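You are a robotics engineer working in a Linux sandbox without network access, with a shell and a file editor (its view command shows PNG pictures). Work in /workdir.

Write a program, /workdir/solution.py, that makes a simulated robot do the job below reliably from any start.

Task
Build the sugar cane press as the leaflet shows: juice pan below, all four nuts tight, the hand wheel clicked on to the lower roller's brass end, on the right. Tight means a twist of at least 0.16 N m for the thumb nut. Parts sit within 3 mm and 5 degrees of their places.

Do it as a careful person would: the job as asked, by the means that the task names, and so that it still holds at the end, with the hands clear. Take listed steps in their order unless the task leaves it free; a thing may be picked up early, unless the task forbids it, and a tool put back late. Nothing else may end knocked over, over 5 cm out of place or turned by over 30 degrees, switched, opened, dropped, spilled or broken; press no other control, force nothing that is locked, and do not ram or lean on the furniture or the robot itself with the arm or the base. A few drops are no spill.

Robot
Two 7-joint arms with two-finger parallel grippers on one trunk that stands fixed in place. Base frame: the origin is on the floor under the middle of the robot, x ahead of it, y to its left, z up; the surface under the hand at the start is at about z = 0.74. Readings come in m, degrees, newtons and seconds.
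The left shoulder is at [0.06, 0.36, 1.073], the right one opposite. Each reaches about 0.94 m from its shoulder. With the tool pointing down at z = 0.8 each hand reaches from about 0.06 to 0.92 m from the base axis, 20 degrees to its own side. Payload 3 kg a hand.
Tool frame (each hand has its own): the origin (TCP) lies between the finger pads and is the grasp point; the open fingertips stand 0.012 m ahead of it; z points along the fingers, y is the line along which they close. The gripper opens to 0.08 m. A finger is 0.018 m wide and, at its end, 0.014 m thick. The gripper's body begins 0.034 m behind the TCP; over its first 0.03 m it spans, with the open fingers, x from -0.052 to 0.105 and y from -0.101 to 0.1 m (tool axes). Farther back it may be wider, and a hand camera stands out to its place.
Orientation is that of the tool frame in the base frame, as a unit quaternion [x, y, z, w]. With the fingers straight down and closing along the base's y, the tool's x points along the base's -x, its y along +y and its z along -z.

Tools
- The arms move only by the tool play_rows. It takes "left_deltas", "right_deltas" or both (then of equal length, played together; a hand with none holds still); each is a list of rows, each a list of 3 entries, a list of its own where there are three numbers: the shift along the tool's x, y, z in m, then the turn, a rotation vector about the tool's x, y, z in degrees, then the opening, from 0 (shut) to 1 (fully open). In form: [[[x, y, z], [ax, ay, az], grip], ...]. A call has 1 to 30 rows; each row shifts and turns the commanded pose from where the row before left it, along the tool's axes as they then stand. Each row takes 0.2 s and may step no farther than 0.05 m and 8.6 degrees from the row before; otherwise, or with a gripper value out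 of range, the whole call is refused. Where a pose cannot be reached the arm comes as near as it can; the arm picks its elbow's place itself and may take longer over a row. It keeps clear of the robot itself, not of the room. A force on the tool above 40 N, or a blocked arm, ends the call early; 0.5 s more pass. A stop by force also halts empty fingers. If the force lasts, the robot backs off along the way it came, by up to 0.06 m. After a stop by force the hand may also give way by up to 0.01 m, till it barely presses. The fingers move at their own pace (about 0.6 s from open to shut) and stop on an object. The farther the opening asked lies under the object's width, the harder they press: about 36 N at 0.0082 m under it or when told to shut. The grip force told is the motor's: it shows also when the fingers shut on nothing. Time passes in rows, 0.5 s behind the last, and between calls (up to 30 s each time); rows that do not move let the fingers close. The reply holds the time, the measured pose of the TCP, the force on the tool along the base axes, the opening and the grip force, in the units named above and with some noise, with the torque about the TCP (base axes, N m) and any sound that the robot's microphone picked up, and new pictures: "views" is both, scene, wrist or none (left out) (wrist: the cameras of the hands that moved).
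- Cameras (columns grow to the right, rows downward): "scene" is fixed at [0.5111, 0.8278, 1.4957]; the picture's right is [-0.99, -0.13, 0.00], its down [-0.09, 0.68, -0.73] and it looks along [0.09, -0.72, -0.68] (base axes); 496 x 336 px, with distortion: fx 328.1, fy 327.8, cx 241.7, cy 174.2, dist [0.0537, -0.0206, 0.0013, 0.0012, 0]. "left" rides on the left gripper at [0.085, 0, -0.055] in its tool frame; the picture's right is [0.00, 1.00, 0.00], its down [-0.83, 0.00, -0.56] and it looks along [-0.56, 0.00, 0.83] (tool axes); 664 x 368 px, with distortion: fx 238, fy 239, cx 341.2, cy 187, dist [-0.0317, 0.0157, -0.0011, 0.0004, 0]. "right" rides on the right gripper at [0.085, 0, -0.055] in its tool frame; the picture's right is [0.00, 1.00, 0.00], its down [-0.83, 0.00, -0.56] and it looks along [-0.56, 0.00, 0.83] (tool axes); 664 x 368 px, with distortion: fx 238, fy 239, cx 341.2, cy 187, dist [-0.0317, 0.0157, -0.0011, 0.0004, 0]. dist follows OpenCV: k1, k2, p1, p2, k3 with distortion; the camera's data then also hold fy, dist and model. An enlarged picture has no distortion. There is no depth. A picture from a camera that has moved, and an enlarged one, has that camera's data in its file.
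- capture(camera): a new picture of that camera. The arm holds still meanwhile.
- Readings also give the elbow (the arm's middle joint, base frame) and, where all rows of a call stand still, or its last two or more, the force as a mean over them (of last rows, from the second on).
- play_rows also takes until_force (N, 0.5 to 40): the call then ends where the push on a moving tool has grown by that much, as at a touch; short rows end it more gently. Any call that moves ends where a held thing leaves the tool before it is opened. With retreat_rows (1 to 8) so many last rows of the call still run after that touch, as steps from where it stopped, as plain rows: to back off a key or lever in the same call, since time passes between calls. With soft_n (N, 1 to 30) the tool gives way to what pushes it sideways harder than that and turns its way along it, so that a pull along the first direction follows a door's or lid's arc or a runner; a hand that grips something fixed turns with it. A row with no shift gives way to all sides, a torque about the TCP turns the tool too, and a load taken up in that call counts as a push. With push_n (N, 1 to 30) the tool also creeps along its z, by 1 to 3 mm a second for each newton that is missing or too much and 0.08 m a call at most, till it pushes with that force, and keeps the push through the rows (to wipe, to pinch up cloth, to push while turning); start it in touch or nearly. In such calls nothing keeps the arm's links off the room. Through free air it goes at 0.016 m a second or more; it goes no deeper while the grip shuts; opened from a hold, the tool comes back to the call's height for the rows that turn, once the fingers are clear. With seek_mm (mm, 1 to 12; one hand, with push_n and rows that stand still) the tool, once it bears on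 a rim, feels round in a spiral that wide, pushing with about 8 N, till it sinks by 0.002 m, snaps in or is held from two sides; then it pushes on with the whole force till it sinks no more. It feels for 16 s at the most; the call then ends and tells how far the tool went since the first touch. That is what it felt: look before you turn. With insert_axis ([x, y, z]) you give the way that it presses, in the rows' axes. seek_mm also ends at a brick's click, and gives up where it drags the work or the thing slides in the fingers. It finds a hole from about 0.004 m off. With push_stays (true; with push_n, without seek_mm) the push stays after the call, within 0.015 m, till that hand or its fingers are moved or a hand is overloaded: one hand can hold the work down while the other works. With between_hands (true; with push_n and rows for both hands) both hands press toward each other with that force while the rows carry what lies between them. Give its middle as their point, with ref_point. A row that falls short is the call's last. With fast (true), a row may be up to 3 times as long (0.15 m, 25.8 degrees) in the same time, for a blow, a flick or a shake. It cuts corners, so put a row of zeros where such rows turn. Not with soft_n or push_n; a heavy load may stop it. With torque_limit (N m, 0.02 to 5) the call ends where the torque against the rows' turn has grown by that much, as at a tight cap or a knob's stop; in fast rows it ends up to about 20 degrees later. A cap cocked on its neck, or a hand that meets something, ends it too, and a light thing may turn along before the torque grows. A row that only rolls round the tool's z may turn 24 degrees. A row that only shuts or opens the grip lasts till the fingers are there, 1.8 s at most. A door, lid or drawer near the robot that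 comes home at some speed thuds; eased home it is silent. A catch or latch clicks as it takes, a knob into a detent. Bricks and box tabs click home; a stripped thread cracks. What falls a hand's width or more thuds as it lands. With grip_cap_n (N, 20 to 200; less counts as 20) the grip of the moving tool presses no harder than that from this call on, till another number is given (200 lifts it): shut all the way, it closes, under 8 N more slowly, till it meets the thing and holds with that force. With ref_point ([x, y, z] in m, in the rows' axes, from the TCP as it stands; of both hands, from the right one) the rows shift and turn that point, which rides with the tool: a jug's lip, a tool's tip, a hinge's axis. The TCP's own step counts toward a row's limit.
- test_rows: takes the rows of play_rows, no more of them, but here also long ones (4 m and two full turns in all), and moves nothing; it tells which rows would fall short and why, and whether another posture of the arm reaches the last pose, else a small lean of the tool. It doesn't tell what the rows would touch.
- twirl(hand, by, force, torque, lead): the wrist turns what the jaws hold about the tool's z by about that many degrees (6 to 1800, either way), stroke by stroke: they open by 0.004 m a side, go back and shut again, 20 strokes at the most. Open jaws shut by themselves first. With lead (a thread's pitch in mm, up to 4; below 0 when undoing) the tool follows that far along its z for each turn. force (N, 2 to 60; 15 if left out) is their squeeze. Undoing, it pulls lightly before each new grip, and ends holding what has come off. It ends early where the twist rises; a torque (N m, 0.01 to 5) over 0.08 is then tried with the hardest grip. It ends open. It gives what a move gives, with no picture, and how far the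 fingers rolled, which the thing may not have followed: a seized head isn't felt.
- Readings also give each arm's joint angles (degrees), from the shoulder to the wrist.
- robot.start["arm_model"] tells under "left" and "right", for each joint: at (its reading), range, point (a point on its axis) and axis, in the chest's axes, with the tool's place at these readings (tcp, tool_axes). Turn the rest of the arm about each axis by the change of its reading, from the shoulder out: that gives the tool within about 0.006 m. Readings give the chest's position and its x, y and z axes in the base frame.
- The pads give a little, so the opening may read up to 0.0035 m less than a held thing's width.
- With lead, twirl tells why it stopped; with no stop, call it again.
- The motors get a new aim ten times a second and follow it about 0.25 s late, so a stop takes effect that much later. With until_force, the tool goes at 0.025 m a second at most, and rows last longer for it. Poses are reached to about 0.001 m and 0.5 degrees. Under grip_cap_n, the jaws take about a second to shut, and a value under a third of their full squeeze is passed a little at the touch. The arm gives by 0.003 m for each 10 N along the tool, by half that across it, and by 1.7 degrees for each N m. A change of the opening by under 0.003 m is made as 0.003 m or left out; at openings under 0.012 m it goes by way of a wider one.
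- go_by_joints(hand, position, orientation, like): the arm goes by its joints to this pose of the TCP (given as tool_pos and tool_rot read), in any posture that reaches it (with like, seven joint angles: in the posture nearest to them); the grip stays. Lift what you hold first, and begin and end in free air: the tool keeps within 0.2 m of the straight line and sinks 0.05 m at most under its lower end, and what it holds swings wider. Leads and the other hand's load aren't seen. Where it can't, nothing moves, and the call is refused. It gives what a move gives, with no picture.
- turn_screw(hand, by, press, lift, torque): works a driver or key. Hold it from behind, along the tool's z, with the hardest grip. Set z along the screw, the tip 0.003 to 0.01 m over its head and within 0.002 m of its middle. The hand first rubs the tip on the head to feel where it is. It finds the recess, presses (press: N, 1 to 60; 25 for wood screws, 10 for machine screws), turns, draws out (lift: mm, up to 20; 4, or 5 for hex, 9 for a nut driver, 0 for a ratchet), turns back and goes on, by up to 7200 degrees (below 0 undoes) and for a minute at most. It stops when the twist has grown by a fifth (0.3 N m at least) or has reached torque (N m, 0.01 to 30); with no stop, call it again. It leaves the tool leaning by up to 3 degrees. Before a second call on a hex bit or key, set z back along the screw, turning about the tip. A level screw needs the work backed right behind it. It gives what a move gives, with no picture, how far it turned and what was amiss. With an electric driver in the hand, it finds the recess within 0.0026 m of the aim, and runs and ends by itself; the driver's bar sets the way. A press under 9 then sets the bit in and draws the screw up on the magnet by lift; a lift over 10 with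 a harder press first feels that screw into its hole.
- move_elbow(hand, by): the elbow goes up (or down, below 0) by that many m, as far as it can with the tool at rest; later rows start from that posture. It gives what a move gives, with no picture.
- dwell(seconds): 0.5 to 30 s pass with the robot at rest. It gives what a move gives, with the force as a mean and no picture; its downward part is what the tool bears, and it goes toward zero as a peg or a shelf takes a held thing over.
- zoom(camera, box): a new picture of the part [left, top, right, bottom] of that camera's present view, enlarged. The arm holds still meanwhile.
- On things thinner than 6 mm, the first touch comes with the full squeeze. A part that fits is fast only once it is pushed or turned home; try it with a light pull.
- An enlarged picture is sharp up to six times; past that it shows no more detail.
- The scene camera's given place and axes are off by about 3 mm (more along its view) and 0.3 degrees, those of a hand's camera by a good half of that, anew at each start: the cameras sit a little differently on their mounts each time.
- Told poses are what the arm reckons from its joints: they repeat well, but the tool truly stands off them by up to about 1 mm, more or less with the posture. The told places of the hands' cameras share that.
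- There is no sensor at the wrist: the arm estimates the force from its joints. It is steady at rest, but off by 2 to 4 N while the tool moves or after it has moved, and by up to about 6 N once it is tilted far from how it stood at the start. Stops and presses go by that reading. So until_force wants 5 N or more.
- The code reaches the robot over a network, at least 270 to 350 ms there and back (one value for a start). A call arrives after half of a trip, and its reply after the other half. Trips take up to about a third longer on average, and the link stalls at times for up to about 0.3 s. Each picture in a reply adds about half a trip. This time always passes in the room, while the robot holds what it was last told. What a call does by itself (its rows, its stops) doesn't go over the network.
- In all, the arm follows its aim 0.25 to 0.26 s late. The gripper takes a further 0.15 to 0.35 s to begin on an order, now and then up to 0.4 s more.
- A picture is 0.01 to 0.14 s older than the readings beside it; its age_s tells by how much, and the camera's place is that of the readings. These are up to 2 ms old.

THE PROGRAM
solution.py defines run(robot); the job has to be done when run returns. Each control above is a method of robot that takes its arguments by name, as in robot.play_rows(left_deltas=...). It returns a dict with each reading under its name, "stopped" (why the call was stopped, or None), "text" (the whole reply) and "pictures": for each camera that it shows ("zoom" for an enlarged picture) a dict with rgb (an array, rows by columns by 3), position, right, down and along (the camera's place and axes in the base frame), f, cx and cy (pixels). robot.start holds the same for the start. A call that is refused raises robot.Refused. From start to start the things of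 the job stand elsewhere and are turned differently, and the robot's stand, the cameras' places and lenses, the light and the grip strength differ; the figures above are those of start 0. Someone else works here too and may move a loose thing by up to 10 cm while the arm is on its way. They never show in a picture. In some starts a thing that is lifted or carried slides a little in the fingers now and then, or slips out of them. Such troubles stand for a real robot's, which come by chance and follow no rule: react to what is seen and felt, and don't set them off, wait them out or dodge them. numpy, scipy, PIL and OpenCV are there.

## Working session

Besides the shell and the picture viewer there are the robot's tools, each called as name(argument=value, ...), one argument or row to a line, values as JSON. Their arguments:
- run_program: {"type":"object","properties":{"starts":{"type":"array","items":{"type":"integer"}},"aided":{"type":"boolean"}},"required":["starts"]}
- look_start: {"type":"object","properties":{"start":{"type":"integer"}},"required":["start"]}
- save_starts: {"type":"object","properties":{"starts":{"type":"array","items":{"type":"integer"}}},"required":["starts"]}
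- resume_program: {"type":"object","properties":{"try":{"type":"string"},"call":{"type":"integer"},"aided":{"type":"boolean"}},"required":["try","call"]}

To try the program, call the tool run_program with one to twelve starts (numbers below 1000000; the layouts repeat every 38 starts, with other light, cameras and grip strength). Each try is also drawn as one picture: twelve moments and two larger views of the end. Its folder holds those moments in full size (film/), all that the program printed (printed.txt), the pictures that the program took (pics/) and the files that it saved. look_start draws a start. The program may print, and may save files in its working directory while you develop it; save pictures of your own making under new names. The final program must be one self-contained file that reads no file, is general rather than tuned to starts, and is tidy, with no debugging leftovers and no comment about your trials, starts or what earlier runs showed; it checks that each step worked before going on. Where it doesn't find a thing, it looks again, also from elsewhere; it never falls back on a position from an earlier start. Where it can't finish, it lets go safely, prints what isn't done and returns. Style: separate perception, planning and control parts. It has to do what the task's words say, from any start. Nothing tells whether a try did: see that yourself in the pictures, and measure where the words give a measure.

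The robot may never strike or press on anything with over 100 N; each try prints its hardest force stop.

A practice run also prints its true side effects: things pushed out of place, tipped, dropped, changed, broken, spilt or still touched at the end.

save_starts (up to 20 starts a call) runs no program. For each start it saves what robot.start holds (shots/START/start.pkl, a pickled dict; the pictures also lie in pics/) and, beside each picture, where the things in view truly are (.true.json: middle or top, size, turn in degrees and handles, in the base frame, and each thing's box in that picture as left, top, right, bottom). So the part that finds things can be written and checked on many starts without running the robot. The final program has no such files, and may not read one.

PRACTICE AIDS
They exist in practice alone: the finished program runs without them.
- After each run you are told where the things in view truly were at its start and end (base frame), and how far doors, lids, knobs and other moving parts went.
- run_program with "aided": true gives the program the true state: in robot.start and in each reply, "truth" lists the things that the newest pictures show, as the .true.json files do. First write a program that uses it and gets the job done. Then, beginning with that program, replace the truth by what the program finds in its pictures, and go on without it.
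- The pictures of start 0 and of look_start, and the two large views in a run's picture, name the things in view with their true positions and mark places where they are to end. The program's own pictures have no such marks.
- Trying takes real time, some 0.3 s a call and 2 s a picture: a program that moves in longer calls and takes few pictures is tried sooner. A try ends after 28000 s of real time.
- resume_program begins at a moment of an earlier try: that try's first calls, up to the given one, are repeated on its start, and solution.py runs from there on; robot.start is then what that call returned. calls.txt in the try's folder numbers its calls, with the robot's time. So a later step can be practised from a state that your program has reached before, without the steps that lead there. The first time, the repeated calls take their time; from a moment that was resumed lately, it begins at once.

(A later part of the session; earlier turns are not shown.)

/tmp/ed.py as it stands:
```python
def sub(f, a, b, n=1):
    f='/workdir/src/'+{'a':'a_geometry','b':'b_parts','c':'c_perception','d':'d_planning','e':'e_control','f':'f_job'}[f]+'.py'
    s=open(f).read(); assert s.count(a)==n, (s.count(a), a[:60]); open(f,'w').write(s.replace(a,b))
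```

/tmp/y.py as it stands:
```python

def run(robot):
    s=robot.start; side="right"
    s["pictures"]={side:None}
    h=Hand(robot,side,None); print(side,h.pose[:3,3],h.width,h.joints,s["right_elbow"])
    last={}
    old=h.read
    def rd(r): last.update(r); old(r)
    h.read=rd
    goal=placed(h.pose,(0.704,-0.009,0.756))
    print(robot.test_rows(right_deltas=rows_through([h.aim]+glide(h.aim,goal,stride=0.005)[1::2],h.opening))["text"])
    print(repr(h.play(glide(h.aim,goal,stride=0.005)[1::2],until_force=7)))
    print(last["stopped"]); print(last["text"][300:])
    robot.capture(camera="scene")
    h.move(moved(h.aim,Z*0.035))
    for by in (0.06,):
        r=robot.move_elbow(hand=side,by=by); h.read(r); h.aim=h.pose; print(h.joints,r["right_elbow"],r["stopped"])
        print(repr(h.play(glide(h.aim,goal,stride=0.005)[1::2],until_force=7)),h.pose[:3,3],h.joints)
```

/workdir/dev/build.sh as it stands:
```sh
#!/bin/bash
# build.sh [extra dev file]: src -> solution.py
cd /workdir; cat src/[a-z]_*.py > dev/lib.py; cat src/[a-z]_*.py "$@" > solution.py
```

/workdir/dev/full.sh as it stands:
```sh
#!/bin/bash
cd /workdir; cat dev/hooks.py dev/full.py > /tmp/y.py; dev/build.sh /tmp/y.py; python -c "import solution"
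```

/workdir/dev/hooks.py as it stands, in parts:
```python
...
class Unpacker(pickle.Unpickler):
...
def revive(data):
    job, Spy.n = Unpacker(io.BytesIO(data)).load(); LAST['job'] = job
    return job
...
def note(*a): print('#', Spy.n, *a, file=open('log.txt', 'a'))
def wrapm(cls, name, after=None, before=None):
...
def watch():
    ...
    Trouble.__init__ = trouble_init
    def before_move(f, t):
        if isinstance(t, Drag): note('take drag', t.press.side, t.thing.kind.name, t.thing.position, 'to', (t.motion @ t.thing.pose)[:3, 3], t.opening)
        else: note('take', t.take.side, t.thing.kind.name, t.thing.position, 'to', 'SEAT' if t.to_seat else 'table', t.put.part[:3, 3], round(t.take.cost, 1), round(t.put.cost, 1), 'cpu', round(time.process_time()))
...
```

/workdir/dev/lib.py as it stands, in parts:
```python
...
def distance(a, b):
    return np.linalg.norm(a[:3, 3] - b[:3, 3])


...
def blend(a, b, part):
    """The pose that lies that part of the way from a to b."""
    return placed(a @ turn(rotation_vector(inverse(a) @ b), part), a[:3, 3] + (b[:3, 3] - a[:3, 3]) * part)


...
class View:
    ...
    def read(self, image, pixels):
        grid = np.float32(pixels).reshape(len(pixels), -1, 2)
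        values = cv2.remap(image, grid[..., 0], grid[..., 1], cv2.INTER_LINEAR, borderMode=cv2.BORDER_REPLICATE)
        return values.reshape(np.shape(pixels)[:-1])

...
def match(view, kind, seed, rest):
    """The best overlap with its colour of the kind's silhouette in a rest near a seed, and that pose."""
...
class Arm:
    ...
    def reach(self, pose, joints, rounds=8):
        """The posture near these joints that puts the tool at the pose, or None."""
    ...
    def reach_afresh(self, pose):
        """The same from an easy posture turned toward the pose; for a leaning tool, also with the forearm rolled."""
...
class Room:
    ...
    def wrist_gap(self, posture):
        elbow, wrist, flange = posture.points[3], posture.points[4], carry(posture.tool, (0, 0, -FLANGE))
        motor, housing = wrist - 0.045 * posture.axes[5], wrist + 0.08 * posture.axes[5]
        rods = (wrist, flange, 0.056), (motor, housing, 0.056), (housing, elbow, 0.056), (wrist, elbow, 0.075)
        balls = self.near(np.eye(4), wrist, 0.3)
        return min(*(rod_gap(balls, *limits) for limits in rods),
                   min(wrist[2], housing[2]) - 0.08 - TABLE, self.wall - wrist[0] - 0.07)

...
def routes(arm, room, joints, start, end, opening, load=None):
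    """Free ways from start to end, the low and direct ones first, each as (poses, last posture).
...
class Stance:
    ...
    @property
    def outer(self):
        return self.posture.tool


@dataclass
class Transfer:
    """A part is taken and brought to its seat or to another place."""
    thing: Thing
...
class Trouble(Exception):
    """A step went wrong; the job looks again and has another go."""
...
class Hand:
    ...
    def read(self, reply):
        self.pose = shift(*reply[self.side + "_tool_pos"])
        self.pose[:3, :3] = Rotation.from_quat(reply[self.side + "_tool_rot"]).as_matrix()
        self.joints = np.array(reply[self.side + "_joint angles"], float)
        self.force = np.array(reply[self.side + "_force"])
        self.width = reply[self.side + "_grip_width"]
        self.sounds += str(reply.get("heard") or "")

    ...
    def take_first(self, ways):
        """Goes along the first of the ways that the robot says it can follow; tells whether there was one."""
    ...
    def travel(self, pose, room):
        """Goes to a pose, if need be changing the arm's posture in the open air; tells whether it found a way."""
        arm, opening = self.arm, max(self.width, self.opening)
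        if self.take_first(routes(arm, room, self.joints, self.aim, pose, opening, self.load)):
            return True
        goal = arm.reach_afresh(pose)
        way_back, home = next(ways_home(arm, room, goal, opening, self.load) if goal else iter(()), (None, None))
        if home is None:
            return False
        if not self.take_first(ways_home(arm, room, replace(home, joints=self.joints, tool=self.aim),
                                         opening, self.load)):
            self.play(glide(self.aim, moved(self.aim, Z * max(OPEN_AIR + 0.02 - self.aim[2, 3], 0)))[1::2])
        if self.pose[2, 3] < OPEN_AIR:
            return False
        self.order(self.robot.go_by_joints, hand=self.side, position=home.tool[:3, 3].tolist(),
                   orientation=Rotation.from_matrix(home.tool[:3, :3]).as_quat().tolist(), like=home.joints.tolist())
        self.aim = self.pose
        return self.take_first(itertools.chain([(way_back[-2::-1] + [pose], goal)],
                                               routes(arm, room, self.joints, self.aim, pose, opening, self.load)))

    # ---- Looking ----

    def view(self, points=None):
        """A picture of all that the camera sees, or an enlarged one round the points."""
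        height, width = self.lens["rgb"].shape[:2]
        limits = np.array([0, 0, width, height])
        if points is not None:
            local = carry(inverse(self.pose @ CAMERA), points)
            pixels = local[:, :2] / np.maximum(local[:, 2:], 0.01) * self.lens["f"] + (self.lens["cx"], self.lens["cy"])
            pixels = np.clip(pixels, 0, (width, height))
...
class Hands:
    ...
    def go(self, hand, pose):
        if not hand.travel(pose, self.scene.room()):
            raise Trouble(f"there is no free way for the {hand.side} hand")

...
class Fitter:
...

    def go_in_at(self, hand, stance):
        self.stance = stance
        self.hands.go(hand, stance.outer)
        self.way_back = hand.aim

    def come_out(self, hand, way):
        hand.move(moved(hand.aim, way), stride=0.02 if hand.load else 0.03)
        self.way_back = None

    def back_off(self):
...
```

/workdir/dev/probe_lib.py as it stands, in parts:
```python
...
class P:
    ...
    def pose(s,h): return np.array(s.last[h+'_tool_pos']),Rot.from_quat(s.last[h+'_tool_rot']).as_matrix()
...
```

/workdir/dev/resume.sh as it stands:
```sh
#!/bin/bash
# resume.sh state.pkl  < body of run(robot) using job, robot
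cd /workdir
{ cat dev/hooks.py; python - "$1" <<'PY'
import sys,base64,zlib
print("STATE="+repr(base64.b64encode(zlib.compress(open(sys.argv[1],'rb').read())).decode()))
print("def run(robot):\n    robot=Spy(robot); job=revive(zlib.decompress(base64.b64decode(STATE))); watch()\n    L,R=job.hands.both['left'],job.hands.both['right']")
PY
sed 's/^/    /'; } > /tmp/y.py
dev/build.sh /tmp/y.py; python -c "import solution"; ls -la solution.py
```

```bash
cd /workdir; export OMP_NUM_THREADS=1; cat > /tmp/e1.py <<'E'
exec(open('/tmp/ed.py').read())
sub('d','''    def outer(self):
        return self.posture.tool
''','''    def outer(self):
        return self.posture.tool

    @property
    def inner(self):
        return blend(self.tool, self.outer, self.short / distance(self.tool, self.outer))
''')
sub('e','''        """Goes to a pose, if need be changing the arm's posture in the open air; tells whether it found a way."""
        arm, opening = self.arm, max(self.width, self.opening)
        if self.take_first(routes(arm, room, self.joints, self.aim, pose, opening, self.load)):
            return True
        goal = arm.reach_afresh(pose)
''','''        """Goes to a pose, if need be in another posture of the arm; tells whether it found a way."""
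        ways = routes(self.arm, room, self.joints, self.aim, pose, max(self.width, self.opening), self.load)
        return self.take_first(ways) or self.travel_afresh(pose, room)

    def travel_afresh(self, pose, room):
        """The same by way of the open air, where the arm takes up the posture that suits the pose best."""
        arm, opening = self.arm, max(self.width, self.opening)
        goal = arm.reach_afresh(pose)
''')
sub('e','''    # ---- Looking ----
''','''    def is_cramped(self, pose, room):
        """Whether the wrist would brush something if the arm, as it stands, went on to a pose nearby."""
        posture = self.arm.reach(pose, self.joints, rounds=15)
        return posture is not None and room.wrist_gap(posture) < 0.004

    # ---- Looking ----
''')
sub('f','''    def go_in_at(self, hand, stance):
        self.stance = stance
        self.hands.go(hand, stance.outer)
        self.way_back = hand.aim
''','''    def go_in_at(self, hand, stance):
        """Brings the hand before a stance. The arm picks its elbow's place itself, so that is checked there."""
        self.stance, room = stance, self.scene.room()
        self.hands.go(hand, stance.outer)
        if hand.is_cramped(stance.inner, room):
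            if not hand.travel_afresh(stance.outer, room) or hand.is_cramped(stance.inner, room):
                raise Trouble(f"there is no room for the {hand.side} wrist")
        self.way_back = hand.aim
''')
E
python /tmp/e1.py; dev/build.sh; cp dev/solution_v4.py solution.py; python dev/wrap.py; grep -n "^def blend" -A8 src/a_geometry.py; cat > dev/t_pred.py <<'E'
import sys,glob,re,os
exec(open('/workdir/dev/lib.py').read()+open('/workdir/dev/hooks.py').read())
# gap predicted from the posture two calls before a feel, against the real one
E=[]
for R in sorted(glob.glob('/workdir/runs/0[34]*')):
    if not os.path.exists(R+'/log.txt') or int(R.split('/')[-1][:3])<33: continue
    S={int(os.path.basename(f).split('_')[1]):f for f in glob.glob(R+'/state_*.pkl')}
    cache={}; hist=[]
    for l in open(R+'/log.txt'):
        m=re.match(r'(\d+) [\d.]+ (play_rows) (left|right).* J (\[[^\]]*\])',l)
        if not m: continue
        n=int(m.group(1)); J=np.array(eval(m.group(4))); hist.append(J); k=max([k for k in S if k<=n],default=None)
        if k is None or "'until_force': 7" not in l or len(hist)<3: continue
        if k not in cache:
            try: job=revive(open(S[k],'rb').read()); cache={k:(job,job.scene.room())}
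            except Exception as e: break
        job,room=cache[k]; arm=job.planner.arms[m.group(3)]
        p=arm.posture(J); g=room.wrist_gap(p)
        if distance(arm.posture(hist[-3]).tool,p.tool)>0.12: continue
        q=arm.reach(p.tool,hist[-3],rounds=15)
        E.append((g,np.nan if q is None else room.wrist_gap(q)))
        if g<0.012: print(R.split('/')[-1],n,'%.1f %.1f'%(E[-1][0]*1e3,E[-1][1]*1e3))
E=np.array(E); print(len(E),'none',np.isnan(E[:,1]).sum()); d=(E[:,1]-E[:,0])[E[:,0]<0.05]; print(len(d),np.nanpercentile(d,[0,5,50,95,100])*1e3)
E
python dev/t_pred.py; ls runs/044_start361/*.pkl
```

```text
76:def blend(a, b, part):
77-    """The pose that lies that part of the way from a to b."""
78-    return placed(a @ turn(rotation_vector(inverse(a) @ b), part), a[:3, 3] + (b[:3, 3] - a[:3, 3]) * part)
79-
80-
81-def bearing_of(vector):
82-    return np.degrees(np.arctan2(vector[1], vector[0]))
83-
84-
034_start122 181 7.2 7.1
034_start122 220 6.6 8.1
034_start125 215 -2.2 -2.4
035_start135 545 -3.7 -4.0
035_start143 166 9.9 9.6
035_start143 324 2.3 nan
035_start147 407 -3.0 -2.8
035_start151 448 -8.3 -8.3
040_start302 357 6.9 6.6
040_start306 300 6.2 6.6
040_start306 343 -4.1 -4.1
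044_start361 180 -0.3 -0.4
1426 none 8
146 [-1.0034 -0.5037  0.0055  0.504   1.4779]
runs/044_start361/state_043_survey.pkl
runs/044_start361/state_058_jui.pkl
runs/044_start361/state_074_bot.pkl
runs/044_start361/state_092_bot.pkl
runs/044_start361/state_107_dri.pkl
runs/044_start361/state_123_spa.pkl
runs/044_start361/state_139_spa.pkl
runs/044_start361/state_157_pla.pkl
runs/044_start361/state_175_cla.pkl
runs/044_start361/state_191_cla.pkl
runs/044_start361/views.pkl
```

```bash
cd /workdir; export OMP_NUM_THREADS=1
python - <<'E'
s=open('dev/hooks.py').read()
if 'is_cramped' not in s:
    s=s.replace("    def before_move(f, t):","    wrapm(Hand, 'is_cramped', lambda r, b, hand, pose, room: r and note('NOW cramped', hand.side, pose[:3, 3], hand.joints))\n    def before_move(f, t):")
    open('dev/hooks.py','w').write(s)
E
echo "finish(job, 1)" | dev/resume.sh runs/044_start361/state_175_cla.pkl
```

```text
-rw-r--r-- 1 agent agent 152359 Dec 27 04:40 solution.py
```

resume_program(
  try="runs/044_start361",
  call=175,
  aided=true,
)

```text
start 361: the program ran to its end; ended at 368 s after 23 calls; force stops 0; side effects: none; picture: runs/049_start361/film.png
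truly, at the start (base frame, m): juice pan middle [0.642, -0.374, 0.755], turned -115.0 degrees; bottom bearing middle [0.383, 0.349, 0.751], turned -2.0 degrees; bottom bearing middle [0.369, 0.237, 0.751], turned -24.0 degrees; spacer bearing middle [0.604, 0.147, 0.765], turned 81.0 degrees; spacer bearing middle [0.444, 0.331, 0.765], turned 27.0 degrees; clamp bearing middle [0.437, 0.13, 0.756], turned -178.0 degrees; clamp bearing middle [0.632, -0.16, 0.756], turned 5.0 degrees; drive roller middle [0.569, 0.269, 0.77], turned 179.0 degrees; plain roller middle [0.649, 0.281, 0.77], turned 179.0 degrees; thumb nut middle [0.36, 0.048, 0.748], turned 26.0 degrees; thumb nut middle [0.338, -0.08, 0.748], turned -143.0 degrees; thumb nut middle [0.485, -0.241, 0.748], turned -57.0 degrees; thumb nut middle [0.419, -0.368, 0.748], turned 70.0 degrees; hand wheel middle [0.456, -0.163, 0.805], turned 81.0 degrees; leaflet middle [0.872, 0.02, 0.873], turned -88.0 degrees; roller rest middle [0.607, 0.282, 0.748], turned -91.0 degrees
truly, at the end (base frame, m): juice pan middle [0.557, -0.01, 0.767], turned -90.0 degrees; bottom bearing middle [0.558, 0.052, 0.821], turned -91.0 degrees; bottom bearing middle [0.557, -0.072, 0.821], turned -91.0 degrees; spacer bearing middle [0.557, 0.053, 0.857], turned 90.0 degrees; spacer bearing middle [0.556, -0.073, 0.857], turned 90.0 degrees; clamp bearing middle [0.556, -0.072, 0.898], turned 90.0 degrees; clamp bearing middle [0.557, 0.053, 0.898], turned 90.0 degrees; drive roller middle [0.557, -0.023, 0.832], turned 180.0 degrees; plain roller middle [0.558, -0.01, 0.882], turned 180.0 degrees; thumb nut middle [0.36, 0.048, 0.748], turned 26.0 degrees; thumb nut middle [0.338, -0.08, 0.748], turned -143.0 degrees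; thumb nut middle [0.485, -0.241, 0.748], turned -57.0 degrees; thumb nut middle [0.419, -0.368, 0.748], turned 70.0 degrees; hand wheel middle [0.456, -0.163, 0.805], turned 81.0 degrees; clay lid middle [0.372, 0.71, 0.757], turned -90.0 degrees; clay lid middle [0.462, 0.64, 0.757], turned -90.0 degrees
198 left over []
```

```bash
cd /workdir; cp dev/solution_v4.py solution.py; cut -c1-260 runs/049_start361/log.txt | sed -E 's/ M \[[^]]*\]//' | head -24
```

```text
# 175 take right clamp bearing [ 0.632  -0.1587  0.756 ] to SEAT [0.557 0.052 0.898] 0.3 1.1 cpu 1
177 330.9 play_rows right 12 {} [0.6326, -0.1661, 0.8422] F [1.3, -0.1, 0.6] w 0.0317 0.0 J [43.1, 31.4, -24.7, 114.6, 20.4, 38.2, -89.8]  
# 177 NOW cramped right [ 0.6326 -0.1656  0.768 ] [ 43.1  31.4 -24.7 114.6  20.4  38.2 -89.8]
179 334.0 play_rows right 9 {} [0.4796, -0.3592, 1.0929] F [2.0, 0.5, -1.0] w 0.0317 0.1 J [37.8, -28.6, -34.0, 139.2, -17.1, 65.9, -80.6]  
180 336.0 go_by_joints right 0 {'hand': 'right', 'position': [0.4794858072529123, -0.35981766711787017, 1.0929881564701227], 'orientation': [0.7367361192708927, -0.6761803580332948, -9.75567778908844e-05, -6.674058418722239e-05], 'like': [8.542602818187714, -2
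182 339.0 play_rows right 9 {} [0.6321, -0.1648, 0.8438] F [0.3, -0.6, -1.0] w 0.0317 0.1 J [18.8, 28.5, 0.0, 115.2, 0.5, 36.4, -76.6]  
184 340.9 play_rows right 2 {} [0.6327, -0.1662, 0.8129] F [-0.3, -0.3, 0.7] w 0.0317 0.1 J [18.5, 32.1, 0.2, 114.8, 0.4, 33.0, -76.7]  
185 343.6 play_rows right 9 {'until_force': 7.0} [0.633, -0.166, 0.7685] F [0.5, -0.7, 0.7] w 0.0317 0.0 J [18.2, 37.9, 0.4, 113.3, 0.1, 28.8, -76.5]  
186 345.2 play_rows right 1 {} [0.633, -0.1658, 0.7687] F [0.2, -0.1, 1.1] w 0.0198 41.5 J [18.8, 37.8, 0.0, 113.3, -0.3, 28.6, -75.9]  
187 346.9 play_rows right 4 {} [0.6326, -0.1664, 0.843] F [0.9, 0.8, -1.0] w 0.0198 41.0 J [18.2, 28.5, 0.5, 115.4, -0.7, 36.0, -75.7]  
189 352.0 play_rows right 17 {} [0.5639, 0.0524, 0.9732] F [0.6, -1.5, -0.9] w 0.0198 40.9 J [24.5, 24.1, 16.6, 101.5, -8.1, 55.6, -135.3]  
# 190 held clamp bearing [0.6 0.5 0.2]mm [-0.31 -0.36 -0.01]deg {'black': 0.68, 'hole': 1.0} 0.0198 true [([0.2, 0.5, -0.5], 90.0, 0)]
191 353.8 play_rows right 1 {} [0.5619, 0.0527, 0.9737] F [0.9, -1.9, -1.7] w 0.0198 41.2 J [24.5, 23.6, 16.7, 102.1, -8.2, 55.0, -135.5]  
192 354.9 play_rows right 1 {} [0.5621, 0.0526, 0.9631] F [0.2, 0.9, 0.5] w 0.0198 40.4 J [24.6, 24.5, 16.6, 102.5, -8.5, 53.8, -135.2]  
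193 357.6 play_rows right 9 {'until_force': 7.0} [0.5623, 0.0525, 0.9234] F [1.3, 0.1, 0.6] w 0.0198 40.8 J [24.8, 27.8, 16.2, 103.8, -9.9, 49.4, -134.3]  
194 359.5 play_rows right 1 {} [0.5623, 0.0525, 0.9236] F [0.9, 0.3, 1.2] w 0.0267 0.1 J [24.8, 27.7, 16.2, 103.8, -9.9, 49.4, -134.3]  
195 360.9 play_rows right 2 {} [0.5625, 0.0527, 0.9743] F [2.3, 0.2, -0.1] w 0.0267 0.1 J [23.9, 23.7, 17.4, 102.0, -8.5, 55.2, -135.3]  
# 196 installed True clamp bearing cpu 2 true [([0.557, 0.053, 0.898], 90.0, 0)] [0.557 0.052 0.898]
198 367.8 play_rows right 21 {} [0.3397, -0.6387, 1.0934] F [1.1, 0.1, -0.2] w 0.0267 0.0 J [-25.9, -29.3, -17.2, 143.2, -9.0, 65.3, -81.9]  
# left over []
```

```bash
cd /workdir; cat dev/full.py; dev/full.sh
```

```text
_run = run
ATTEMPTS = 14
def run(robot):
    watch()
    try: _run(Spy(robot))
    finally: pickle.dump(Spy.views, open('views.pkl', 'wb'))
```

run_program(
  starts=[401,437,404,405,406,407,408,409,410,413,416,417],
  aided=true,
)

```text
start 401: the program ran to its end; ended at 1349 s after 377 calls; force stops 0; side effects: none; picture: runs/050_start401/film.png
truly, at the start (base frame, m): juice pan middle [0.625, -0.252, 0.755], turned 60.0 degrees; bottom bearing middle [0.554, 0.533, 0.751], turned -132.0 degrees; bottom bearing middle [0.486, 0.375, 0.751], turned 132.0 degrees; spacer bearing middle [0.495, 0.272, 0.765], turned 14.0 degrees; spacer bearing middle [0.438, 0.098, 0.765], turned -175.0 degrees; clamp bearing middle [0.499, -0.031, 0.756], turned 82.0 degrees; clamp bearing middle [0.769, 0.235, 0.756], turned 22.0 degrees; drive roller middle [0.632, 0.364, 0.77], turned -176.0 degrees; plain roller middle [0.711, 0.384, 0.77], turned -176.0 degrees; thumb nut middle [0.705, -0.01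, 0.748], turned -167.0 degrees; thumb nut middle [0.59, -0.063, 0.748], turned 71.0 degrees; thumb nut middle [0.566, -0.131, 0.748], turned 98.0 degrees; thumb nut middle [0.474, -0.199, 0.748], turned 102.0 degrees; hand wheel middle [0.696, -0.104, 0.805], turned 107.0 degrees; wheel holder middle [0.695, -0.1, 0.757], turned -73.0 degrees; roller rest middle [0.669, 0.38, 0.748], turned -85.0 degrees
truly, at the end (base frame, m): juice pan middle [0.657, 0.14, 0.767], turned 90.0 degrees; bottom bearing middle [0.658, 0.203, 0.821], turned 90.0 degrees; bottom bearing middle [0.656, 0.077, 0.821], turned 90.0 degrees; spacer bearing middle [0.657, 0.203, 0.857], turned 90.0 degrees; spacer bearing middle [0.657, 0.077, 0.857], turned -90.0 degrees; clamp bearing middle [0.656, 0.077, 0.898], turned 90.0 degrees; clamp bearing middle [0.657, 0.201, 0.898], turned -90.0 degrees; drive roller middle [0.657, 0.127, 0.832], turned 180.0 degrees; plain roller middle [0.657, 0.14, 0.882], turned 180.0 degrees; thumb nut middle [0.627, 0.202, 0.923], turned 37.0 degrees; thumb nut middle [0.687, 0.202, 0.923], turned 112.0 degrees; thumb nut middle [0.687, 0.078, 0.923], turned 111.0 degrees; thumb nut middle [0.627, 0.078, 0.923], turned 132.0 degrees; hand wheel middle [0.657, 0.043, 0.831], turned 5.0 degrees; clay lid middle [0.472, 0.86, 0.757], turned -90.0 degrees; clay lid middle [0.562, 0.79, 0.757], turned -90.0 degrees
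Trouble: the thumb nut slipped.
The press is built.

start 437: the program ran to its end; ended at 1299 s after 350 calls; force stops 0; side effects: none; picture: runs/050_start437/film.png
truly, at the start (base frame, m): juice pan middle [0.642, -0.374, 0.755], turned -115.0 degrees; bottom bearing middle [0.383, 0.349, 0.751], turned -2.0 degrees; bottom bearing middle [0.369, 0.237, 0.751], turned -24.0 degrees; spacer bearing middle [0.604, 0.147, 0.765], turned 81.0 degrees; spacer bearing middle [0.444, 0.331, 0.765], turned 27.0 degrees; clamp bearing middle [0.437, 0.13, 0.756], turned -178.0 degrees; clamp bearing middle [0.632, -0.16, 0.756], turned 5.0 degrees; drive roller middle [0.569, 0.269, 0.77], turned 179.0 degrees; plain roller middle [0.649, 0.281, 0.77], turned 179.0 degrees; thumb nut middle [0.36, 0.048, 0.748], turned 26.0 degrees; thumb nut middle [0.338, -0.08, 0.748], turned -143.0 degrees; thumb nut middle [0.485, -0.241, 0.748], turned -57.0 degrees; thumb nut middle [0.419, -0.368, 0.748], turned 70.0 degrees; hand wheel middle [0.456, -0.163, 0.805], turned 81.0 degrees; roller rest middle [0.607, 0.282, 0.748], turned -91.0 degrees; leaflet middle [0.872, 0.02, 0.873], turned -88.0 degrees
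truly, at the end (base frame, m): juice pan middle [0.557, -0.01, 0.767], turned -90.0 degrees; spacer bearing middle [0.558, 0.053, 0.857], turned 90.0 degrees; spacer bearing middle [0.558, -0.073, 0.857], turned 90.0 degrees; clamp bearing middle [0.558, -0.073, 0.898], turned 90.0 degrees; clamp bearing middle [0.558, 0.052, 0.898], turned 90.0 degrees; drive roller middle [0.558, -0.021, 0.832], turned 180.0 degrees; plain roller middle [0.559, -0.01, 0.882], turned -180.0 degrees; thumb nut middle [0.527, -0.072, 0.923], turned 24.0 degrees; hand wheel middle [0.558, -0.105, 0.831], turned 178.0 degrees; clay lid middle [0.372, 0.71, 0.757], turned -90.0 degrees; clay lid middle [0.462, 0.64, 0.757], turned -90.0 degrees; clay lid middle [0.462, 0.73, 0.757], turned -90.0 degrees; clay lid middle [0.372, 0.8, 0.757], turned -90.0 degrees; clay mould middle [0.552, 0.62, 0.755], turned -90.0 degrees; clay lid middle [0.462, 0.82, 0.757], turned -90.0 degrees; clay mould middle [0.552, 0.71, 0.755], turned -90.0 degrees
Trouble: the fingers missed the clamp bearing.
The press is built.

start 404: the program ran to its end; ended at 1337 s after 371 calls; force stops 0; side effects: none; picture: runs/050_start404/film.png
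truly, at the start (base frame, m): juice pan middle [0.634, -0.244, 0.755], turned -29.0 degrees; bottom bearing middle [0.572, 0.557, 0.751], turned 91.0 degrees; bottom bearing middle [0.603, 0.393, 0.751], turned -116.0 degrees; spacer bearing middle [0.586, 0.467, 0.765], turned 75.0 degrees; spacer bearing middle [0.476, 0.174, 0.765], turned -121.0 degrees; clamp bearing middle [0.473, 0.323, 0.756], turned 63.0 degrees; clamp bearing middle [0.604, 0.302, 0.756], turned -102.0 degrees; drive roller middle [0.697, 0.309, 0.77], turned 174.0 degrees; plain roller middle [0.778, 0.313, 0.77], turned 174.0 degrees; thumb nut middle [0.528, 0.087, 0.748], turned 171.0 degrees; thumb nut middle [0.467, 0.045, 0.748], turned 40.0 degrees; thumb nut middle [0.5, -0.022, 0.748], turned 36.0 degrees; thumb nut middle [0.45, -0.127, 0.748], turned 125.0 degrees; hand wheel middle [0.602, -0.091, 0.805], turned 80.0 degrees; wheel holder middle [0.602, -0.088, 0.757], turned -100.0 degrees; roller rest middle [0.736, 0.318, 0.748], turned -96.0 degrees
truly, at the end (base frame, m): juice pan middle [0.657, 0.14, 0.767], turned -90.0 degrees; bottom bearing middle [0.658, 0.203, 0.821], turned -90.0 degrees; bottom bearing middle [0.658, 0.077, 0.821], turned 90.0 degrees; spacer bearing middle [0.658, 0.203, 0.857], turned 90.0 degrees; spacer bearing middle [0.658, 0.077, 0.857], turned -90.0 degrees; clamp bearing middle [0.658, 0.202, 0.898], turned 90.0 degrees; clamp bearing middle [0.658, 0.078, 0.898], turned -90.0 degrees; drive roller middle [0.658, 0.128, 0.832], turned -180.0 degrees; plain roller middle [0.658, 0.14, 0.882], turned -180.0 degrees; thumb nut middle [0.627, 0.078, 0.923], turned 171.0 degrees; thumb nut middle [0.627, 0.202, 0.923], turned 56.0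 degrees; thumb nut middle [0.687, 0.078, 0.923], turned 51.0 degrees; thumb nut middle [0.687, 0.202, 0.923], turned 157.0 degrees; hand wheel middle [0.659, 0.044, 0.831], turned 177.0 degrees; clay lid middle [0.472, 0.86, 0.757], turned -90.0 degrees; clay lid middle [0.562, 0.79, 0.757], turned -90.0 degrees
The press is built.

start 405: the program ran to its end; ended at 1408 s after 386 calls; force stops 0; side effects: none; picture: runs/050_start405/film.png
truly, at the start (base frame, m): juice pan middle [0.757, -0.417, 0.755], turned -88.0 degrees; bottom bearing middle [0.565, 0.247, 0.751], turned -47.0 degrees; bottom bearing middle [0.591, 0.152, 0.751], turned 111.0 degrees; spacer bearing middle [0.652, 0.347, 0.765], turned 96.0 degrees; spacer bearing middle [0.575, 0.085, 0.765], turned -90.0 degrees; clamp bearing middle [0.636, -0.243, 0.756], turned 169.0 degrees; clamp bearing middle [0.598, 0.001, 0.756], turned -55.0 degrees; drive roller middle [0.747, 0.22, 0.77], turned -170.0 degrees; plain roller middle [0.823, 0.246, 0.77], turned -170.0 degrees; thumb nut middle [0.62, -0.142, 0.748], turned 61.0 degrees; thumb nut middle [0.542, -0.235, 0.748], turned -109.0 degrees; thumb nut middle [0.571, -0.326, 0.748], turned 176.0 degrees; thumb nut middle [0.616, -0.398, 0.748], turned -95.0 degrees; hand wheel middle [0.753, -0.29, 0.805], turned 59.0 degrees; roller rest middle [0.782, 0.239, 0.748], turned -80.0 degrees; wheel holder middle [0.755, -0.287, 0.757], turned -121.0 degrees
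truly, at the end (base frame, m): juice pan middle [0.757, -0.06, 0.767], turned -90.0 degrees; bottom bearing middle [0.757, -0.123, 0.821], turned -90.0 degrees; bottom bearing middle [0.757, 0.003, 0.821], turned -90.0 degrees; spacer bearing middle [0.757, 0.003, 0.857], turned -90.0 degrees; spacer bearing middle [0.757, -0.123, 0.857], turned -90.0 degrees; clamp bearing middle [0.757, 0.001, 0.898], turned -90.0 degrees; clamp bearing middle [0.757, -0.121, 0.898], turned -90.0 degrees; drive roller middle [0.756, -0.073, 0.832], turned 0.0 degrees; plain roller middle [0.757, -0.06, 0.882], turned 0.0 degrees; thumb nut middle [0.787, -0.122, 0.923], turned 70.0 degrees; thumb nut middle [0.727, 0.002, 0.923], turned -67.0 degrees; thumb nut middle [0.727, -0.122, 0.923], turned -156.0 degrees; thumb nut middle [0.787, 0.002, 0.923], turned 6.0 degrees; hand wheel middle [0.756, -0.157, 0.831], turned 7.0 degrees; clay lid middle [0.572, 0.66, 0.757], turned -90.0 degrees; clay lid middle [0.572, 0.75, 0.757], turned -90.0 degrees
Trouble: the thumb nut slipped.
Trouble: the thumb nut is not where it was.
The press is built.

start 406: the program ran to its end; ended at 1418 s after 395 calls; force stops 0; side effects: none; picture: runs/050_start406/film.png
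truly, at the start (base frame, m): juice pan middle [0.603, -0.282, 0.755], turned -66.0 degrees; bottom bearing middle [0.597, 0.226, 0.751], turned 89.0 degrees; bottom bearing middle [0.465, 0.191, 0.751], turned 119.0 degrees; spacer bearing middle [0.521, 0.078, 0.765], turned 23.0 degrees; spacer bearing middle [0.504, 0.458, 0.765], turned 147.0 degrees; clamp bearing middle [0.775, 0.176, 0.756], turned 9.0 degrees; clamp bearing middle [0.448, 0.065, 0.756], turned -22.0 degrees; drive roller middle [0.646, 0.368, 0.77], turned 174.0 degrees; plain roller middle [0.727, 0.373, 0.77], turned 174.0 degrees; thumb nut middle [0.483, -0.015, 0.748], turned 114.0 degrees; thumb nut middle [0.677, -0.125, 0.748], turned 168.0 degrees; thumb nut middle [0.451, -0.085, 0.748], turned -104.0 degrees; thumb nut middle [0.437, -0.176, 0.748], turned 104.0 degrees; hand wheel middle [0.78, -0.108, 0.805], turned 104.0 degrees
truly, at the end (base frame, m): juice pan middle [0.657, 0.089, 0.767], turned 89.0 degrees; bottom bearing middle [0.658, 0.027, 0.821], turned 90.0 degrees; bottom bearing middle [0.657, 0.153, 0.821], turned 90.0 degrees; spacer bearing middle [0.657, 0.153, 0.857], turned 90.0 degrees; spacer bearing middle [0.658, 0.027, 0.857], turned 90.0 degrees; clamp bearing middle [0.657, 0.152, 0.898], turned -90.0 degrees; clamp bearing middle [0.657, 0.028, 0.898], turned -90.0 degrees; drive roller middle [0.658, 0.077, 0.832], turned -180.0 degrees; plain roller middle [0.658, 0.09, 0.882], turned -180.0 degrees; thumb nut middle [0.627, 0.028, 0.923], turned 123.0 degrees; thumb nut middle [0.627, 0.152, 0.923], turned -158.0 degrees; thumb nut middle [0.687, 0.152, 0.923], turned -68.0 degrees; thumb nut middle [0.687, 0.028, 0.923], turned 135.0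 degrees; hand wheel middle [0.658, -0.007, 0.831], turned 179.0 degrees; clay lid middle [0.472, 0.81, 0.757], turned -90.0 degrees; clay lid middle [0.562, 0.74, 0.757], turned -90.0 degrees
The press is built.

start 407: the program ran to its end; ended at 1339 s after 355 calls; force stops 0; side effects: none; picture: runs/050_start407/film.png
truly, at the start (base frame, m): juice pan middle [0.66, -0.413, 0.755], turned 115.0 degrees; bottom bearing middle [0.464, 0.271, 0.751], turned 127.0 degrees; bottom bearing middle [0.501, 0.363, 0.751], turned -12.0 degrees; spacer bearing middle [0.546, -0.263, 0.765], turned -157.0 degrees; spacer bearing middle [0.55, 0.11, 0.765], turned -116.0 degrees; clamp bearing middle [0.571, 0.239, 0.756], turned -118.0 degrees; clamp bearing middle [0.465, 0.157, 0.756], turned -11.0 degrees; drive roller middle [0.664, 0.201, 0.77], turned -178.0 degrees; plain roller middle [0.743, 0.217, 0.77], turned -178.0 degrees; thumb nut middle [0.504, -0.12, 0.748], turned 12.0 degrees; thumb nut middle [0.466, -0.195, 0.748], turned 8.0 degrees; thumb nut middle [0.468, -0.27, 0.748], turned -2.0 degrees; thumb nut middle [0.49, -0.386, 0.748], turned -120.0 degrees; hand wheel middle [0.652, -0.226, 0.805], turned 63.0 degrees
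truly, at the end (base frame, m): juice pan middle [0.656, -0.06, 0.767], turned 90.0 degrees; bottom bearing middle [0.657, -0.123, 0.821], turned 90.0 degrees; bottom bearing middle [0.657, 0.003, 0.821], turned -90.0 degrees; spacer bearing middle [0.657, 0.003, 0.857], turned -90.0 degrees; spacer bearing middle [0.657, -0.123, 0.857], turned -90.0 degrees; clamp bearing middle [0.658, 0.001, 0.898], turned -90.0 degrees; clamp bearing middle [0.657, -0.122, 0.898], turned -91.0 degrees; drive roller middle [0.657, -0.073, 0.832], turned 180.0 degrees; plain roller middle [0.657, -0.06, 0.882], turned 180.0 degrees; thumb nut middle [0.687, -0.122, 0.923], turned 9.0 degrees; thumb nut middle [0.687, 0.002, 0.923], turned 21.0 degrees; thumb nut middle [0.627, -0.122, 0.923], turned 9.0 degrees; thumb nut middle [0.627, 0.002, 0.923], turned -84.0 degrees; hand wheel middle [0.656, -0.158, 0.831], turned 1.0 degrees; clay lid middle [0.472, 0.66, 0.757], turned -90.0 degrees; clay lid middle [0.472, 0.75, 0.757], turned -90.0 degrees
The press is built.

start 408: the program ran to its end; ended at 1389 s after 395 calls; force stops 0; side effects: none; picture: runs/050_start408/film.png
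truly, at the start (base frame, m): juice pan middle [0.597, -0.314, 0.755], turned 5.0 degrees; bottom bearing middle [0.447, 0.492, 0.751], turned -13.0 degrees; bottom bearing middle [0.437, 0.125, 0.751], turned 129.0 degrees; spacer bearing middle [0.484, 0.259, 0.765], turned -155.0 degrees; spacer bearing middle [0.575, 0.162, 0.765], turned -84.0 degrees; clamp bearing middle [0.454, 0.031, 0.756], turned 54.0 degrees; clamp bearing middle [0.359, 0.072, 0.756], turned -2.0 degrees; drive roller middle [0.631, 0.294, 0.77], turned 152.0 degrees; plain roller middle [0.708, 0.269, 0.77], turned 152.0 degrees; thumb nut middle [0.497, -0.064, 0.748], turned 136.0 degrees; thumb nut middle [0.489, -0.186, 0.748], turned -51.0 degrees; thumb nut middle [0.409, -0.172, 0.748], turned 21.0 degrees; thumb nut middle [0.446, -0.277, 0.748], turned 142.0 degrees; hand wheel middle [0.662, -0.181, 0.805], turned 89.0 degrees; wheel holder middle [0.662, -0.177, 0.757], turned -91.0 degrees; leaflet middle [0.883, 0.123, 0.873], turned -92.0 degrees
truly, at the end (base frame, m): juice pan middle [0.607, 0.039, 0.767], turned -90.0 degrees; bottom bearing middle [0.608, -0.023, 0.821], turned 90.0 degrees; spacer bearing middle [0.608, -0.023, 0.857], turned -90.0 degrees; spacer bearing middle [0.608, 0.103, 0.857], turned -90.0 degrees; clamp bearing middle [0.608, -0.022, 0.898], turned 90.0 degrees; drive roller middle [0.608, 0.028, 0.832], turned 180.0 degrees; plain roller middle [0.608, 0.04, 0.882], turned -180.0 degrees; hand wheel middle [0.608, -0.056, 0.831], turned 179.0 degrees; clay lid middle [0.422, 0.76, 0.757], turned -90.0 degrees; clay lid middle [0.512, 0.69, 0.757], turned -90.0 degrees; clay lid middle [0.512, 0.78, 0.757], turned -90.0 degrees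; clay lid middle [0.422, 0.85, 0.757], turned -90.0 degrees; clay mould middle [0.602, 0.67, 0.755], turned -90.0 degrees; clay mould middle [0.602, 0.76, 0.755], turned -90.0 degrees; clay lid middle [0.512, 0.87, 0.757], turned -90.0 degrees
Trouble: the bottom bearing slipped.
The press is built.

start 409: the program ran to its end; ended at 1290 s after 343 calls; force stops 0; side effects: none; picture: runs/050_start409/film.png
truly, at the start (base frame, m): juice pan middle [0.76, -0.352, 0.755], turned -102.0 degrees; bottom bearing middle [0.469, 0.109, 0.751], turned -13.0 degrees; bottom bearing middle [0.535, 0.074, 0.751], turned -12.0 degrees; spacer bearing middle [0.78, 0.099, 0.765], turned 79.0 degrees; spacer bearing middle [0.55, -0.126, 0.765], turned 7.0 degrees; clamp bearing middle [0.437, -0.185, 0.756], turned 13.0 degrees; clamp bearing middle [0.451, -0.063, 0.756], turned 8.0 degrees; drive roller middle [0.675, 0.264, 0.77], turned 157.0 degrees; plain roller middle [0.753, 0.244, 0.77], turned 157.0 degrees; thumb nut middle [0.52, -0.04, 0.748], turned 12.0 degrees; thumb nut middle [0.505, -0.189, 0.748], turned -89.0 degrees; thumb nut middle [0.554, -0.216, 0.748], turned 64.0 degrees; thumb nut middle [0.498, -0.327, 0.748], turned -119.0 degrees; hand wheel middle [0.727, -0.225, 0.805], turned 108.0 degrees; roller rest middle [0.715, 0.261, 0.748], turned -113.0 degrees; wheel holder middle [0.726, -0.221, 0.757], turned -72.0 degrees
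truly, at the end (base frame, m): juice pan middle [0.656, -0.009, 0.767], turned -90.0 degrees; bottom bearing middle [0.656, -0.073, 0.821], turned -90.0 degrees; bottom bearing middle [0.657, 0.053, 0.821], turned 90.0 degrees; spacer bearing middle [0.657, 0.053, 0.857], turned 90.0 degrees; spacer bearing middle [0.656, -0.073, 0.857], turned -90.0 degrees; clamp bearing middle [0.657, 0.051, 0.898], turned 90.0 degrees; clamp bearing middle [0.657, -0.072, 0.898], turned 90.0 degrees; drive roller middle [0.656, -0.023, 0.832], turned -180.0 degrees; plain roller middle [0.657, -0.01, 0.882], turned 180.0 degrees; thumb nut middle [0.687, 0.052, 0.923], turned 22.0 degrees; thumb nut middle [0.687, -0.072, 0.923], turned -67.0 degrees; thumb nut middle [0.627, -0.072, 0.923], turned 68.0 degrees; thumb nut middle [0.627, 0.052, 0.923], turned -84.0 degrees; hand wheel middle [0.657, -0.108, 0.831], turned 180.0 degrees; clay lid middle [0.472, 0.71, 0.757], turned -90.0 degrees; clay lid middle [0.472, 0.8, 0.757], turned -90.0 degrees
The press is built.

start 410: the program ran to its end; ended at 1308 s after 340 calls; force stops 0; side effects: none; picture: runs/050_start410/film.png
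truly, at the start (base frame, m): juice pan middle [0.693, -0.384, 0.755], turned -172.0 degrees; bottom bearing middle [0.502, 0.195, 0.751], turned -89.0 degrees; bottom bearing middle [0.473, 0.335, 0.751], turned -88.0 degrees; spacer bearing middle [0.503, 0.445, 0.765], turned 32.0 degrees; spacer bearing middle [0.454, 0.044, 0.765], turned -91.0 degrees; clamp bearing middle [0.52, 0.117, 0.756], turned -92.0 degrees; clamp bearing middle [0.701, 0.109, 0.756], turned -99.0 degrees; drive roller middle [0.626, 0.244, 0.77], turned -168.0 degrees; plain roller middle [0.701, 0.273, 0.77], turned -168.0 degrees; thumb nut middle [0.451, -0.157, 0.748], turned 124.0 degrees; thumb nut middle [0.514, -0.207, 0.748], turned 112.0 degrees; thumb nut middle [0.458, -0.294, 0.748], turned -127.0 degrees; thumb nut middle [0.491, -0.36, 0.748], turned -80.0 degrees; hand wheel middle [0.708, -0.215, 0.805], turned 114.0 degrees; wheel holder middle [0.707, -0.212, 0.757], turned -66.0 degrees
truly, at the end (base frame, m): juice pan middle [0.658, -0.01, 0.767], turned 90.0 degrees; bottom bearing middle [0.657, -0.073, 0.821], turned -90.0 degrees; bottom bearing middle [0.657, 0.053, 0.821], turned -90.0 degrees; spacer bearing middle [0.657, 0.053, 0.857], turned 90.0 degrees; spacer bearing middle [0.657, -0.073, 0.857], turned -90.0 degrees; clamp bearing middle [0.657, -0.072, 0.898], turned -90.0 degrees; clamp bearing middle [0.657, 0.053, 0.898], turned -90.0 degrees; drive roller middle [0.657, -0.023, 0.832], turned 180.0 degrees; plain roller middle [0.658, -0.01, 0.882], turned 180.0 degrees; thumb nut middle [0.687, 0.052, 0.923], turned 158.0 degrees; thumb nut middle [0.687, -0.072, 0.923], turned 126.0 degrees; thumb nut middle [0.627, -0.072, 0.923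], turned -112.0 degrees; thumb nut middle [0.627, 0.052, 0.923], turned -51.0 degrees; hand wheel middle [0.657, -0.107, 0.831], turned 160.0 degrees; clay lid middle [0.472, 0.71, 0.757], turned -90.0 degrees; clay lid middle [0.472, 0.8, 0.757], turned -90.0 degrees
The press is built.

start 413: the program ran to its end; ended at 1383 s after 377 calls; force stops 0; side effects: none; picture: runs/050_start413/film.png
truly, at the start (base frame, m): juice pan middle [0.653, -0.38, 0.755], turned -77.0 degrees; bottom bearing middle [0.476, 0.318, 0.751], turned 154.0 degrees; bottom bearing middle [0.573, 0.404, 0.751], turned -28.0 degrees; spacer bearing middle [0.493, -0.121, 0.765], turned 129.0 degrees; spacer bearing middle [0.513, -0.017, 0.765], turned -112.0 degrees; clamp bearing middle [0.483, 0.159, 0.756], turned -42.0 degrees; clamp bearing middle [0.585, -0.212, 0.756], turned -120.0 degrees; drive roller middle [0.62, 0.186, 0.77], turned -172.0 degrees; plain roller middle [0.697, 0.209, 0.77], turned -172.0 degrees; thumb nut middle [0.589, -0.144, 0.748], turned -170.0 degrees; thumb nut middle [0.483, -0.211, 0.748], turned -84.0 degrees; thumb nut middle [0.553, -0.28, 0.748], turned -29.0 degrees; thumb nut middle [0.477, -0.323, 0.748], turned 152.0 degrees; hand wheel middle [0.721, -0.183, 0.805], turned 69.0 degrees; roller rest middle [0.656, 0.204, 0.748], turned -82.0 degrees
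truly, at the end (base frame, m): juice pan middle [0.656, -0.009, 0.767], turned -90.0 degrees; bottom bearing middle [0.658, -0.073, 0.821], turned 90.0 degrees; bottom bearing middle [0.658, 0.053, 0.821], turned -90.0 degrees; spacer bearing middle [0.658, 0.053, 0.857], turned 90.0 degrees; spacer bearing middle [0.658, -0.073, 0.857], turned -90.0 degrees; clamp bearing middle [0.658, -0.073, 0.898], turned -90.0 degrees; clamp bearing middle [0.658, 0.052, 0.898], turned -90.0 degrees; drive roller middle [0.657, -0.022, 0.832], turned -180.0 degrees; plain roller middle [0.658, -0.01, 0.882], turned -180.0 degrees; thumb nut middle [0.627, 0.052, 0.923], turned -175.0 degrees; thumb nut middle [0.687, 0.052, 0.923], turned -53.0 degrees; thumb nut middle [0.687, -0.072, 0.923], turned -10.0 degrees; thumb nut middle [0.627, -0.072, 0.923], turned 156.0 degrees; hand wheel middle [0.657, -0.107, 0.831], turned 179.0 degrees; clay lid middle [0.472, 0.71, 0.757], turned -90.0 degrees; clay lid middle [0.472, 0.8, 0.757], turned -90.0 degrees
Trouble: the fingers missed the bottom bearing.
The press is built.

start 416: the program ran to its end; ended at 1249 s after 335 calls; force stops 0; side effects: none; picture: runs/050_start416/film.png
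truly, at the start (base frame, m): juice pan middle [0.703, -0.293, 0.755], turned 173.0 degrees; bottom bearing middle [0.707, 0.477, 0.751], turned 172.0 degrees; bottom bearing middle [0.613, 0.286, 0.751], turned -57.0 degrees; spacer bearing middle [0.548, 0.12, 0.765], turned 54.0 degrees; spacer bearing middle [0.541, 0.461, 0.765], turned -14.0 degrees; clamp bearing middle [0.509, -0.011, 0.756], turned -132.0 degrees; clamp bearing middle [0.61, 0.211, 0.756], turned 111.0 degrees; drive roller middle [0.733, 0.301, 0.77], turned 159.0 degrees; plain roller middle [0.813, 0.285, 0.77], turned 159.0 degrees; thumb nut middle [0.688, -0.097, 0.748], turned -42.0 degrees; thumb nut middle [0.635, -0.178, 0.748], turned 52.0 degrees; thumb nut middle [0.618, -0.117, 0.748], turned 95.0 degrees; thumb nut middle [0.553, -0.245, 0.748], turned -174.0 degrees; hand wheel middle [0.815, -0.139, 0.805], turned 57.0 degrees
truly, at the end (base frame, m): juice pan middle [0.707, 0.089, 0.767], turned 90.0 degrees; bottom bearing middle [0.708, 0.153, 0.821], turned 90.0 degrees; bottom bearing middle [0.707, 0.027, 0.821], turned -90.0 degrees; spacer bearing middle [0.708, 0.153, 0.857], turned 90.0 degrees; spacer bearing middle [0.707, 0.027, 0.857], turned -90.0 degrees; clamp bearing middle [0.708, 0.151, 0.898], turned -90.0 degrees; clamp bearing middle [0.707, 0.027, 0.898], turned 90.0 degrees; drive roller middle [0.707, 0.078, 0.832], turned 180.0 degrees; plain roller middle [0.708, 0.091, 0.882], turned 180.0 degrees; thumb nut middle [0.677, 0.152, 0.923], turned 26.0 degrees; thumb nut middle [0.677, 0.028, 0.923], turned 66.0 degrees; thumb nut middle [0.737, 0.028, 0.923], turned 113.0 degrees; thumb nut middle [0.737, 0.152, 0.923], turned -135.0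 degrees; hand wheel middle [0.707, -0.006, 0.831], turned 0.0 degrees; clay lid middle [0.522, 0.81, 0.757], turned -90.0 degrees; clay lid middle [0.612, 0.74, 0.757], turned -90.0 degrees
The press is built.

start 417: the program ran to its end; ended at 717 s after 349 calls; force stops 0; side effects: none; picture: runs/050_start417/film.png
truly, at the start (base frame, m): juice pan middle [0.702, -0.186, 0.755], turned -163.0 degrees; bottom bearing middle [0.731, 0.392, 0.751], turned -102.0 degrees; bottom bearing middle [0.469, 0.374, 0.751], turned -172.0 degrees; spacer bearing middle [0.465, 0.165, 0.765], turned 146.0 degrees; spacer bearing middle [0.748, 0.287, 0.765], turned -10.0 degrees; clamp bearing middle [0.625, 0.52, 0.756], turned 106.0 degrees; clamp bearing middle [0.517, -0.009, 0.756], turned -122.0 degrees; drive roller middle [0.545, 0.36, 0.77], turned 178.0 degrees; plain roller middle [0.625, 0.37, 0.77], turned 178.0 degrees; thumb nut middle [0.635, -0.027, 0.748], turned -2.0 degrees; thumb nut middle [0.448, 0.068, 0.748], turned -112.0 degrees; thumb nut middle [0.588, -0.067, 0.748], turned -83.0 degrees; thumb nut middle [0.522, -0.122, 0.748], turned 119.0 degrees; hand wheel middle [0.728, -0.033, 0.805], turned 90.0 degrees; roller rest middle [0.583, 0.372, 0.748], turned -92.0 degrees
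truly, at the end (base frame, m): juice pan middle [0.588, 0.139, 0.773], turned 91.0 degrees; bottom bearing middle [0.731, 0.392, 0.751], turned -102.0 degrees; bottom bearing middle [0.469, 0.374, 0.751], turned -172.0 degrees; spacer bearing middle [0.465, 0.165, 0.765], turned 146.0 degrees; spacer bearing middle [0.748, 0.287, 0.765], turned -10.0 degrees; clamp bearing middle [0.625, 0.52, 0.756], turned 106.0 degrees; clamp bearing middle [0.517, -0.009, 0.756], turned -122.0 degrees; drive roller middle [0.545, 0.36, 0.77], turned 178.0 degrees; plain roller middle [0.625, 0.37, 0.77], turned 178.0 degrees; thumb nut middle [0.635, -0.027, 0.748], turned -2.0 degrees; thumb nut middle [0.448, 0.068, 0.748], turned -112.0 degrees; thumb nut middle [0.588, -0.067, 0.748], turned -83.0 degrees; thumb nut middle [0.522, -0.122, 0.748], turned 119.0 degrees; hand wheel middle [0.728, -0.033, 0.805], turned 90.0 degrees; clay lid middle [0.472, 0.86, 0.757], turned -90.0 degrees; clay lid middle [0.562, 0.79, 0.757], turned -90.0 degrees
Trouble: the juice pan slipped.
Trouble: the hand touched something on its way to the juice pan.
Trouble: the fingers missed the juice pan.
Trouble: the fingers missed the juice pan.
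Trouble: the fingers missed the juice pan.
Not fitted: juice pan, bottom bearing, bottom bearing, drive roller, spacer bearing, spacer bearing, plain roller, clamp bearing, clamp bearing, thumb nut, thumb nut, thumb nut, thumb nut, hand wheel
```

```bash
cd /workdir; cp dev/solution_v4.py solution.py; grep -c "leant\|blocked" runs/050*/log.txt; grep -H "cramped\|no room" runs/050*/log.txt | cut -c1-170
```

```text
runs/050_start401/log.txt:0
runs/050_start404/log.txt:0
runs/050_start405/log.txt:0
runs/050_start406/log.txt:0
runs/050_start407/log.txt:0
runs/050_start408/log.txt:0
runs/050_start409/log.txt:0
runs/050_start410/log.txt:0
runs/050_start413/log.txt:0
runs/050_start416/log.txt:0
runs/050_start417/log.txt:0
runs/050_start437/log.txt:0
runs/050_start401/log.txt:# 215 NOW cramped left [ 0.589  -0.0625  0.7545] [31.6 40.3  7.8 97.1 -7.1 42.9 13.2]
runs/050_start401/log.txt:# 307 NOW cramped right [ 0.7042 -0.0093  0.7565] [ 60.3  66.3 -52.1  71.4  54.8  70.7  29.4]
runs/050_start413/log.txt:# 309 NOW cramped left [ 0.5899 -0.1444  0.7565] [ 13.6  57.5  41.7  80.9 -47.7  55.6  73.4]
runs/050_start416/log.txt:# 197 NOW cramped left [ 0.6181 -0.1156  0.7545] [  19.4   54.4   28.9   77.9  -28.7   55.2 -145.2]
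runs/050_start437/log.txt:# 177 NOW cramped right [ 0.6327 -0.1662  0.768 ] [ 34.4  29.8 -15.9 114.9  13.5  37.1 -86.1]
```

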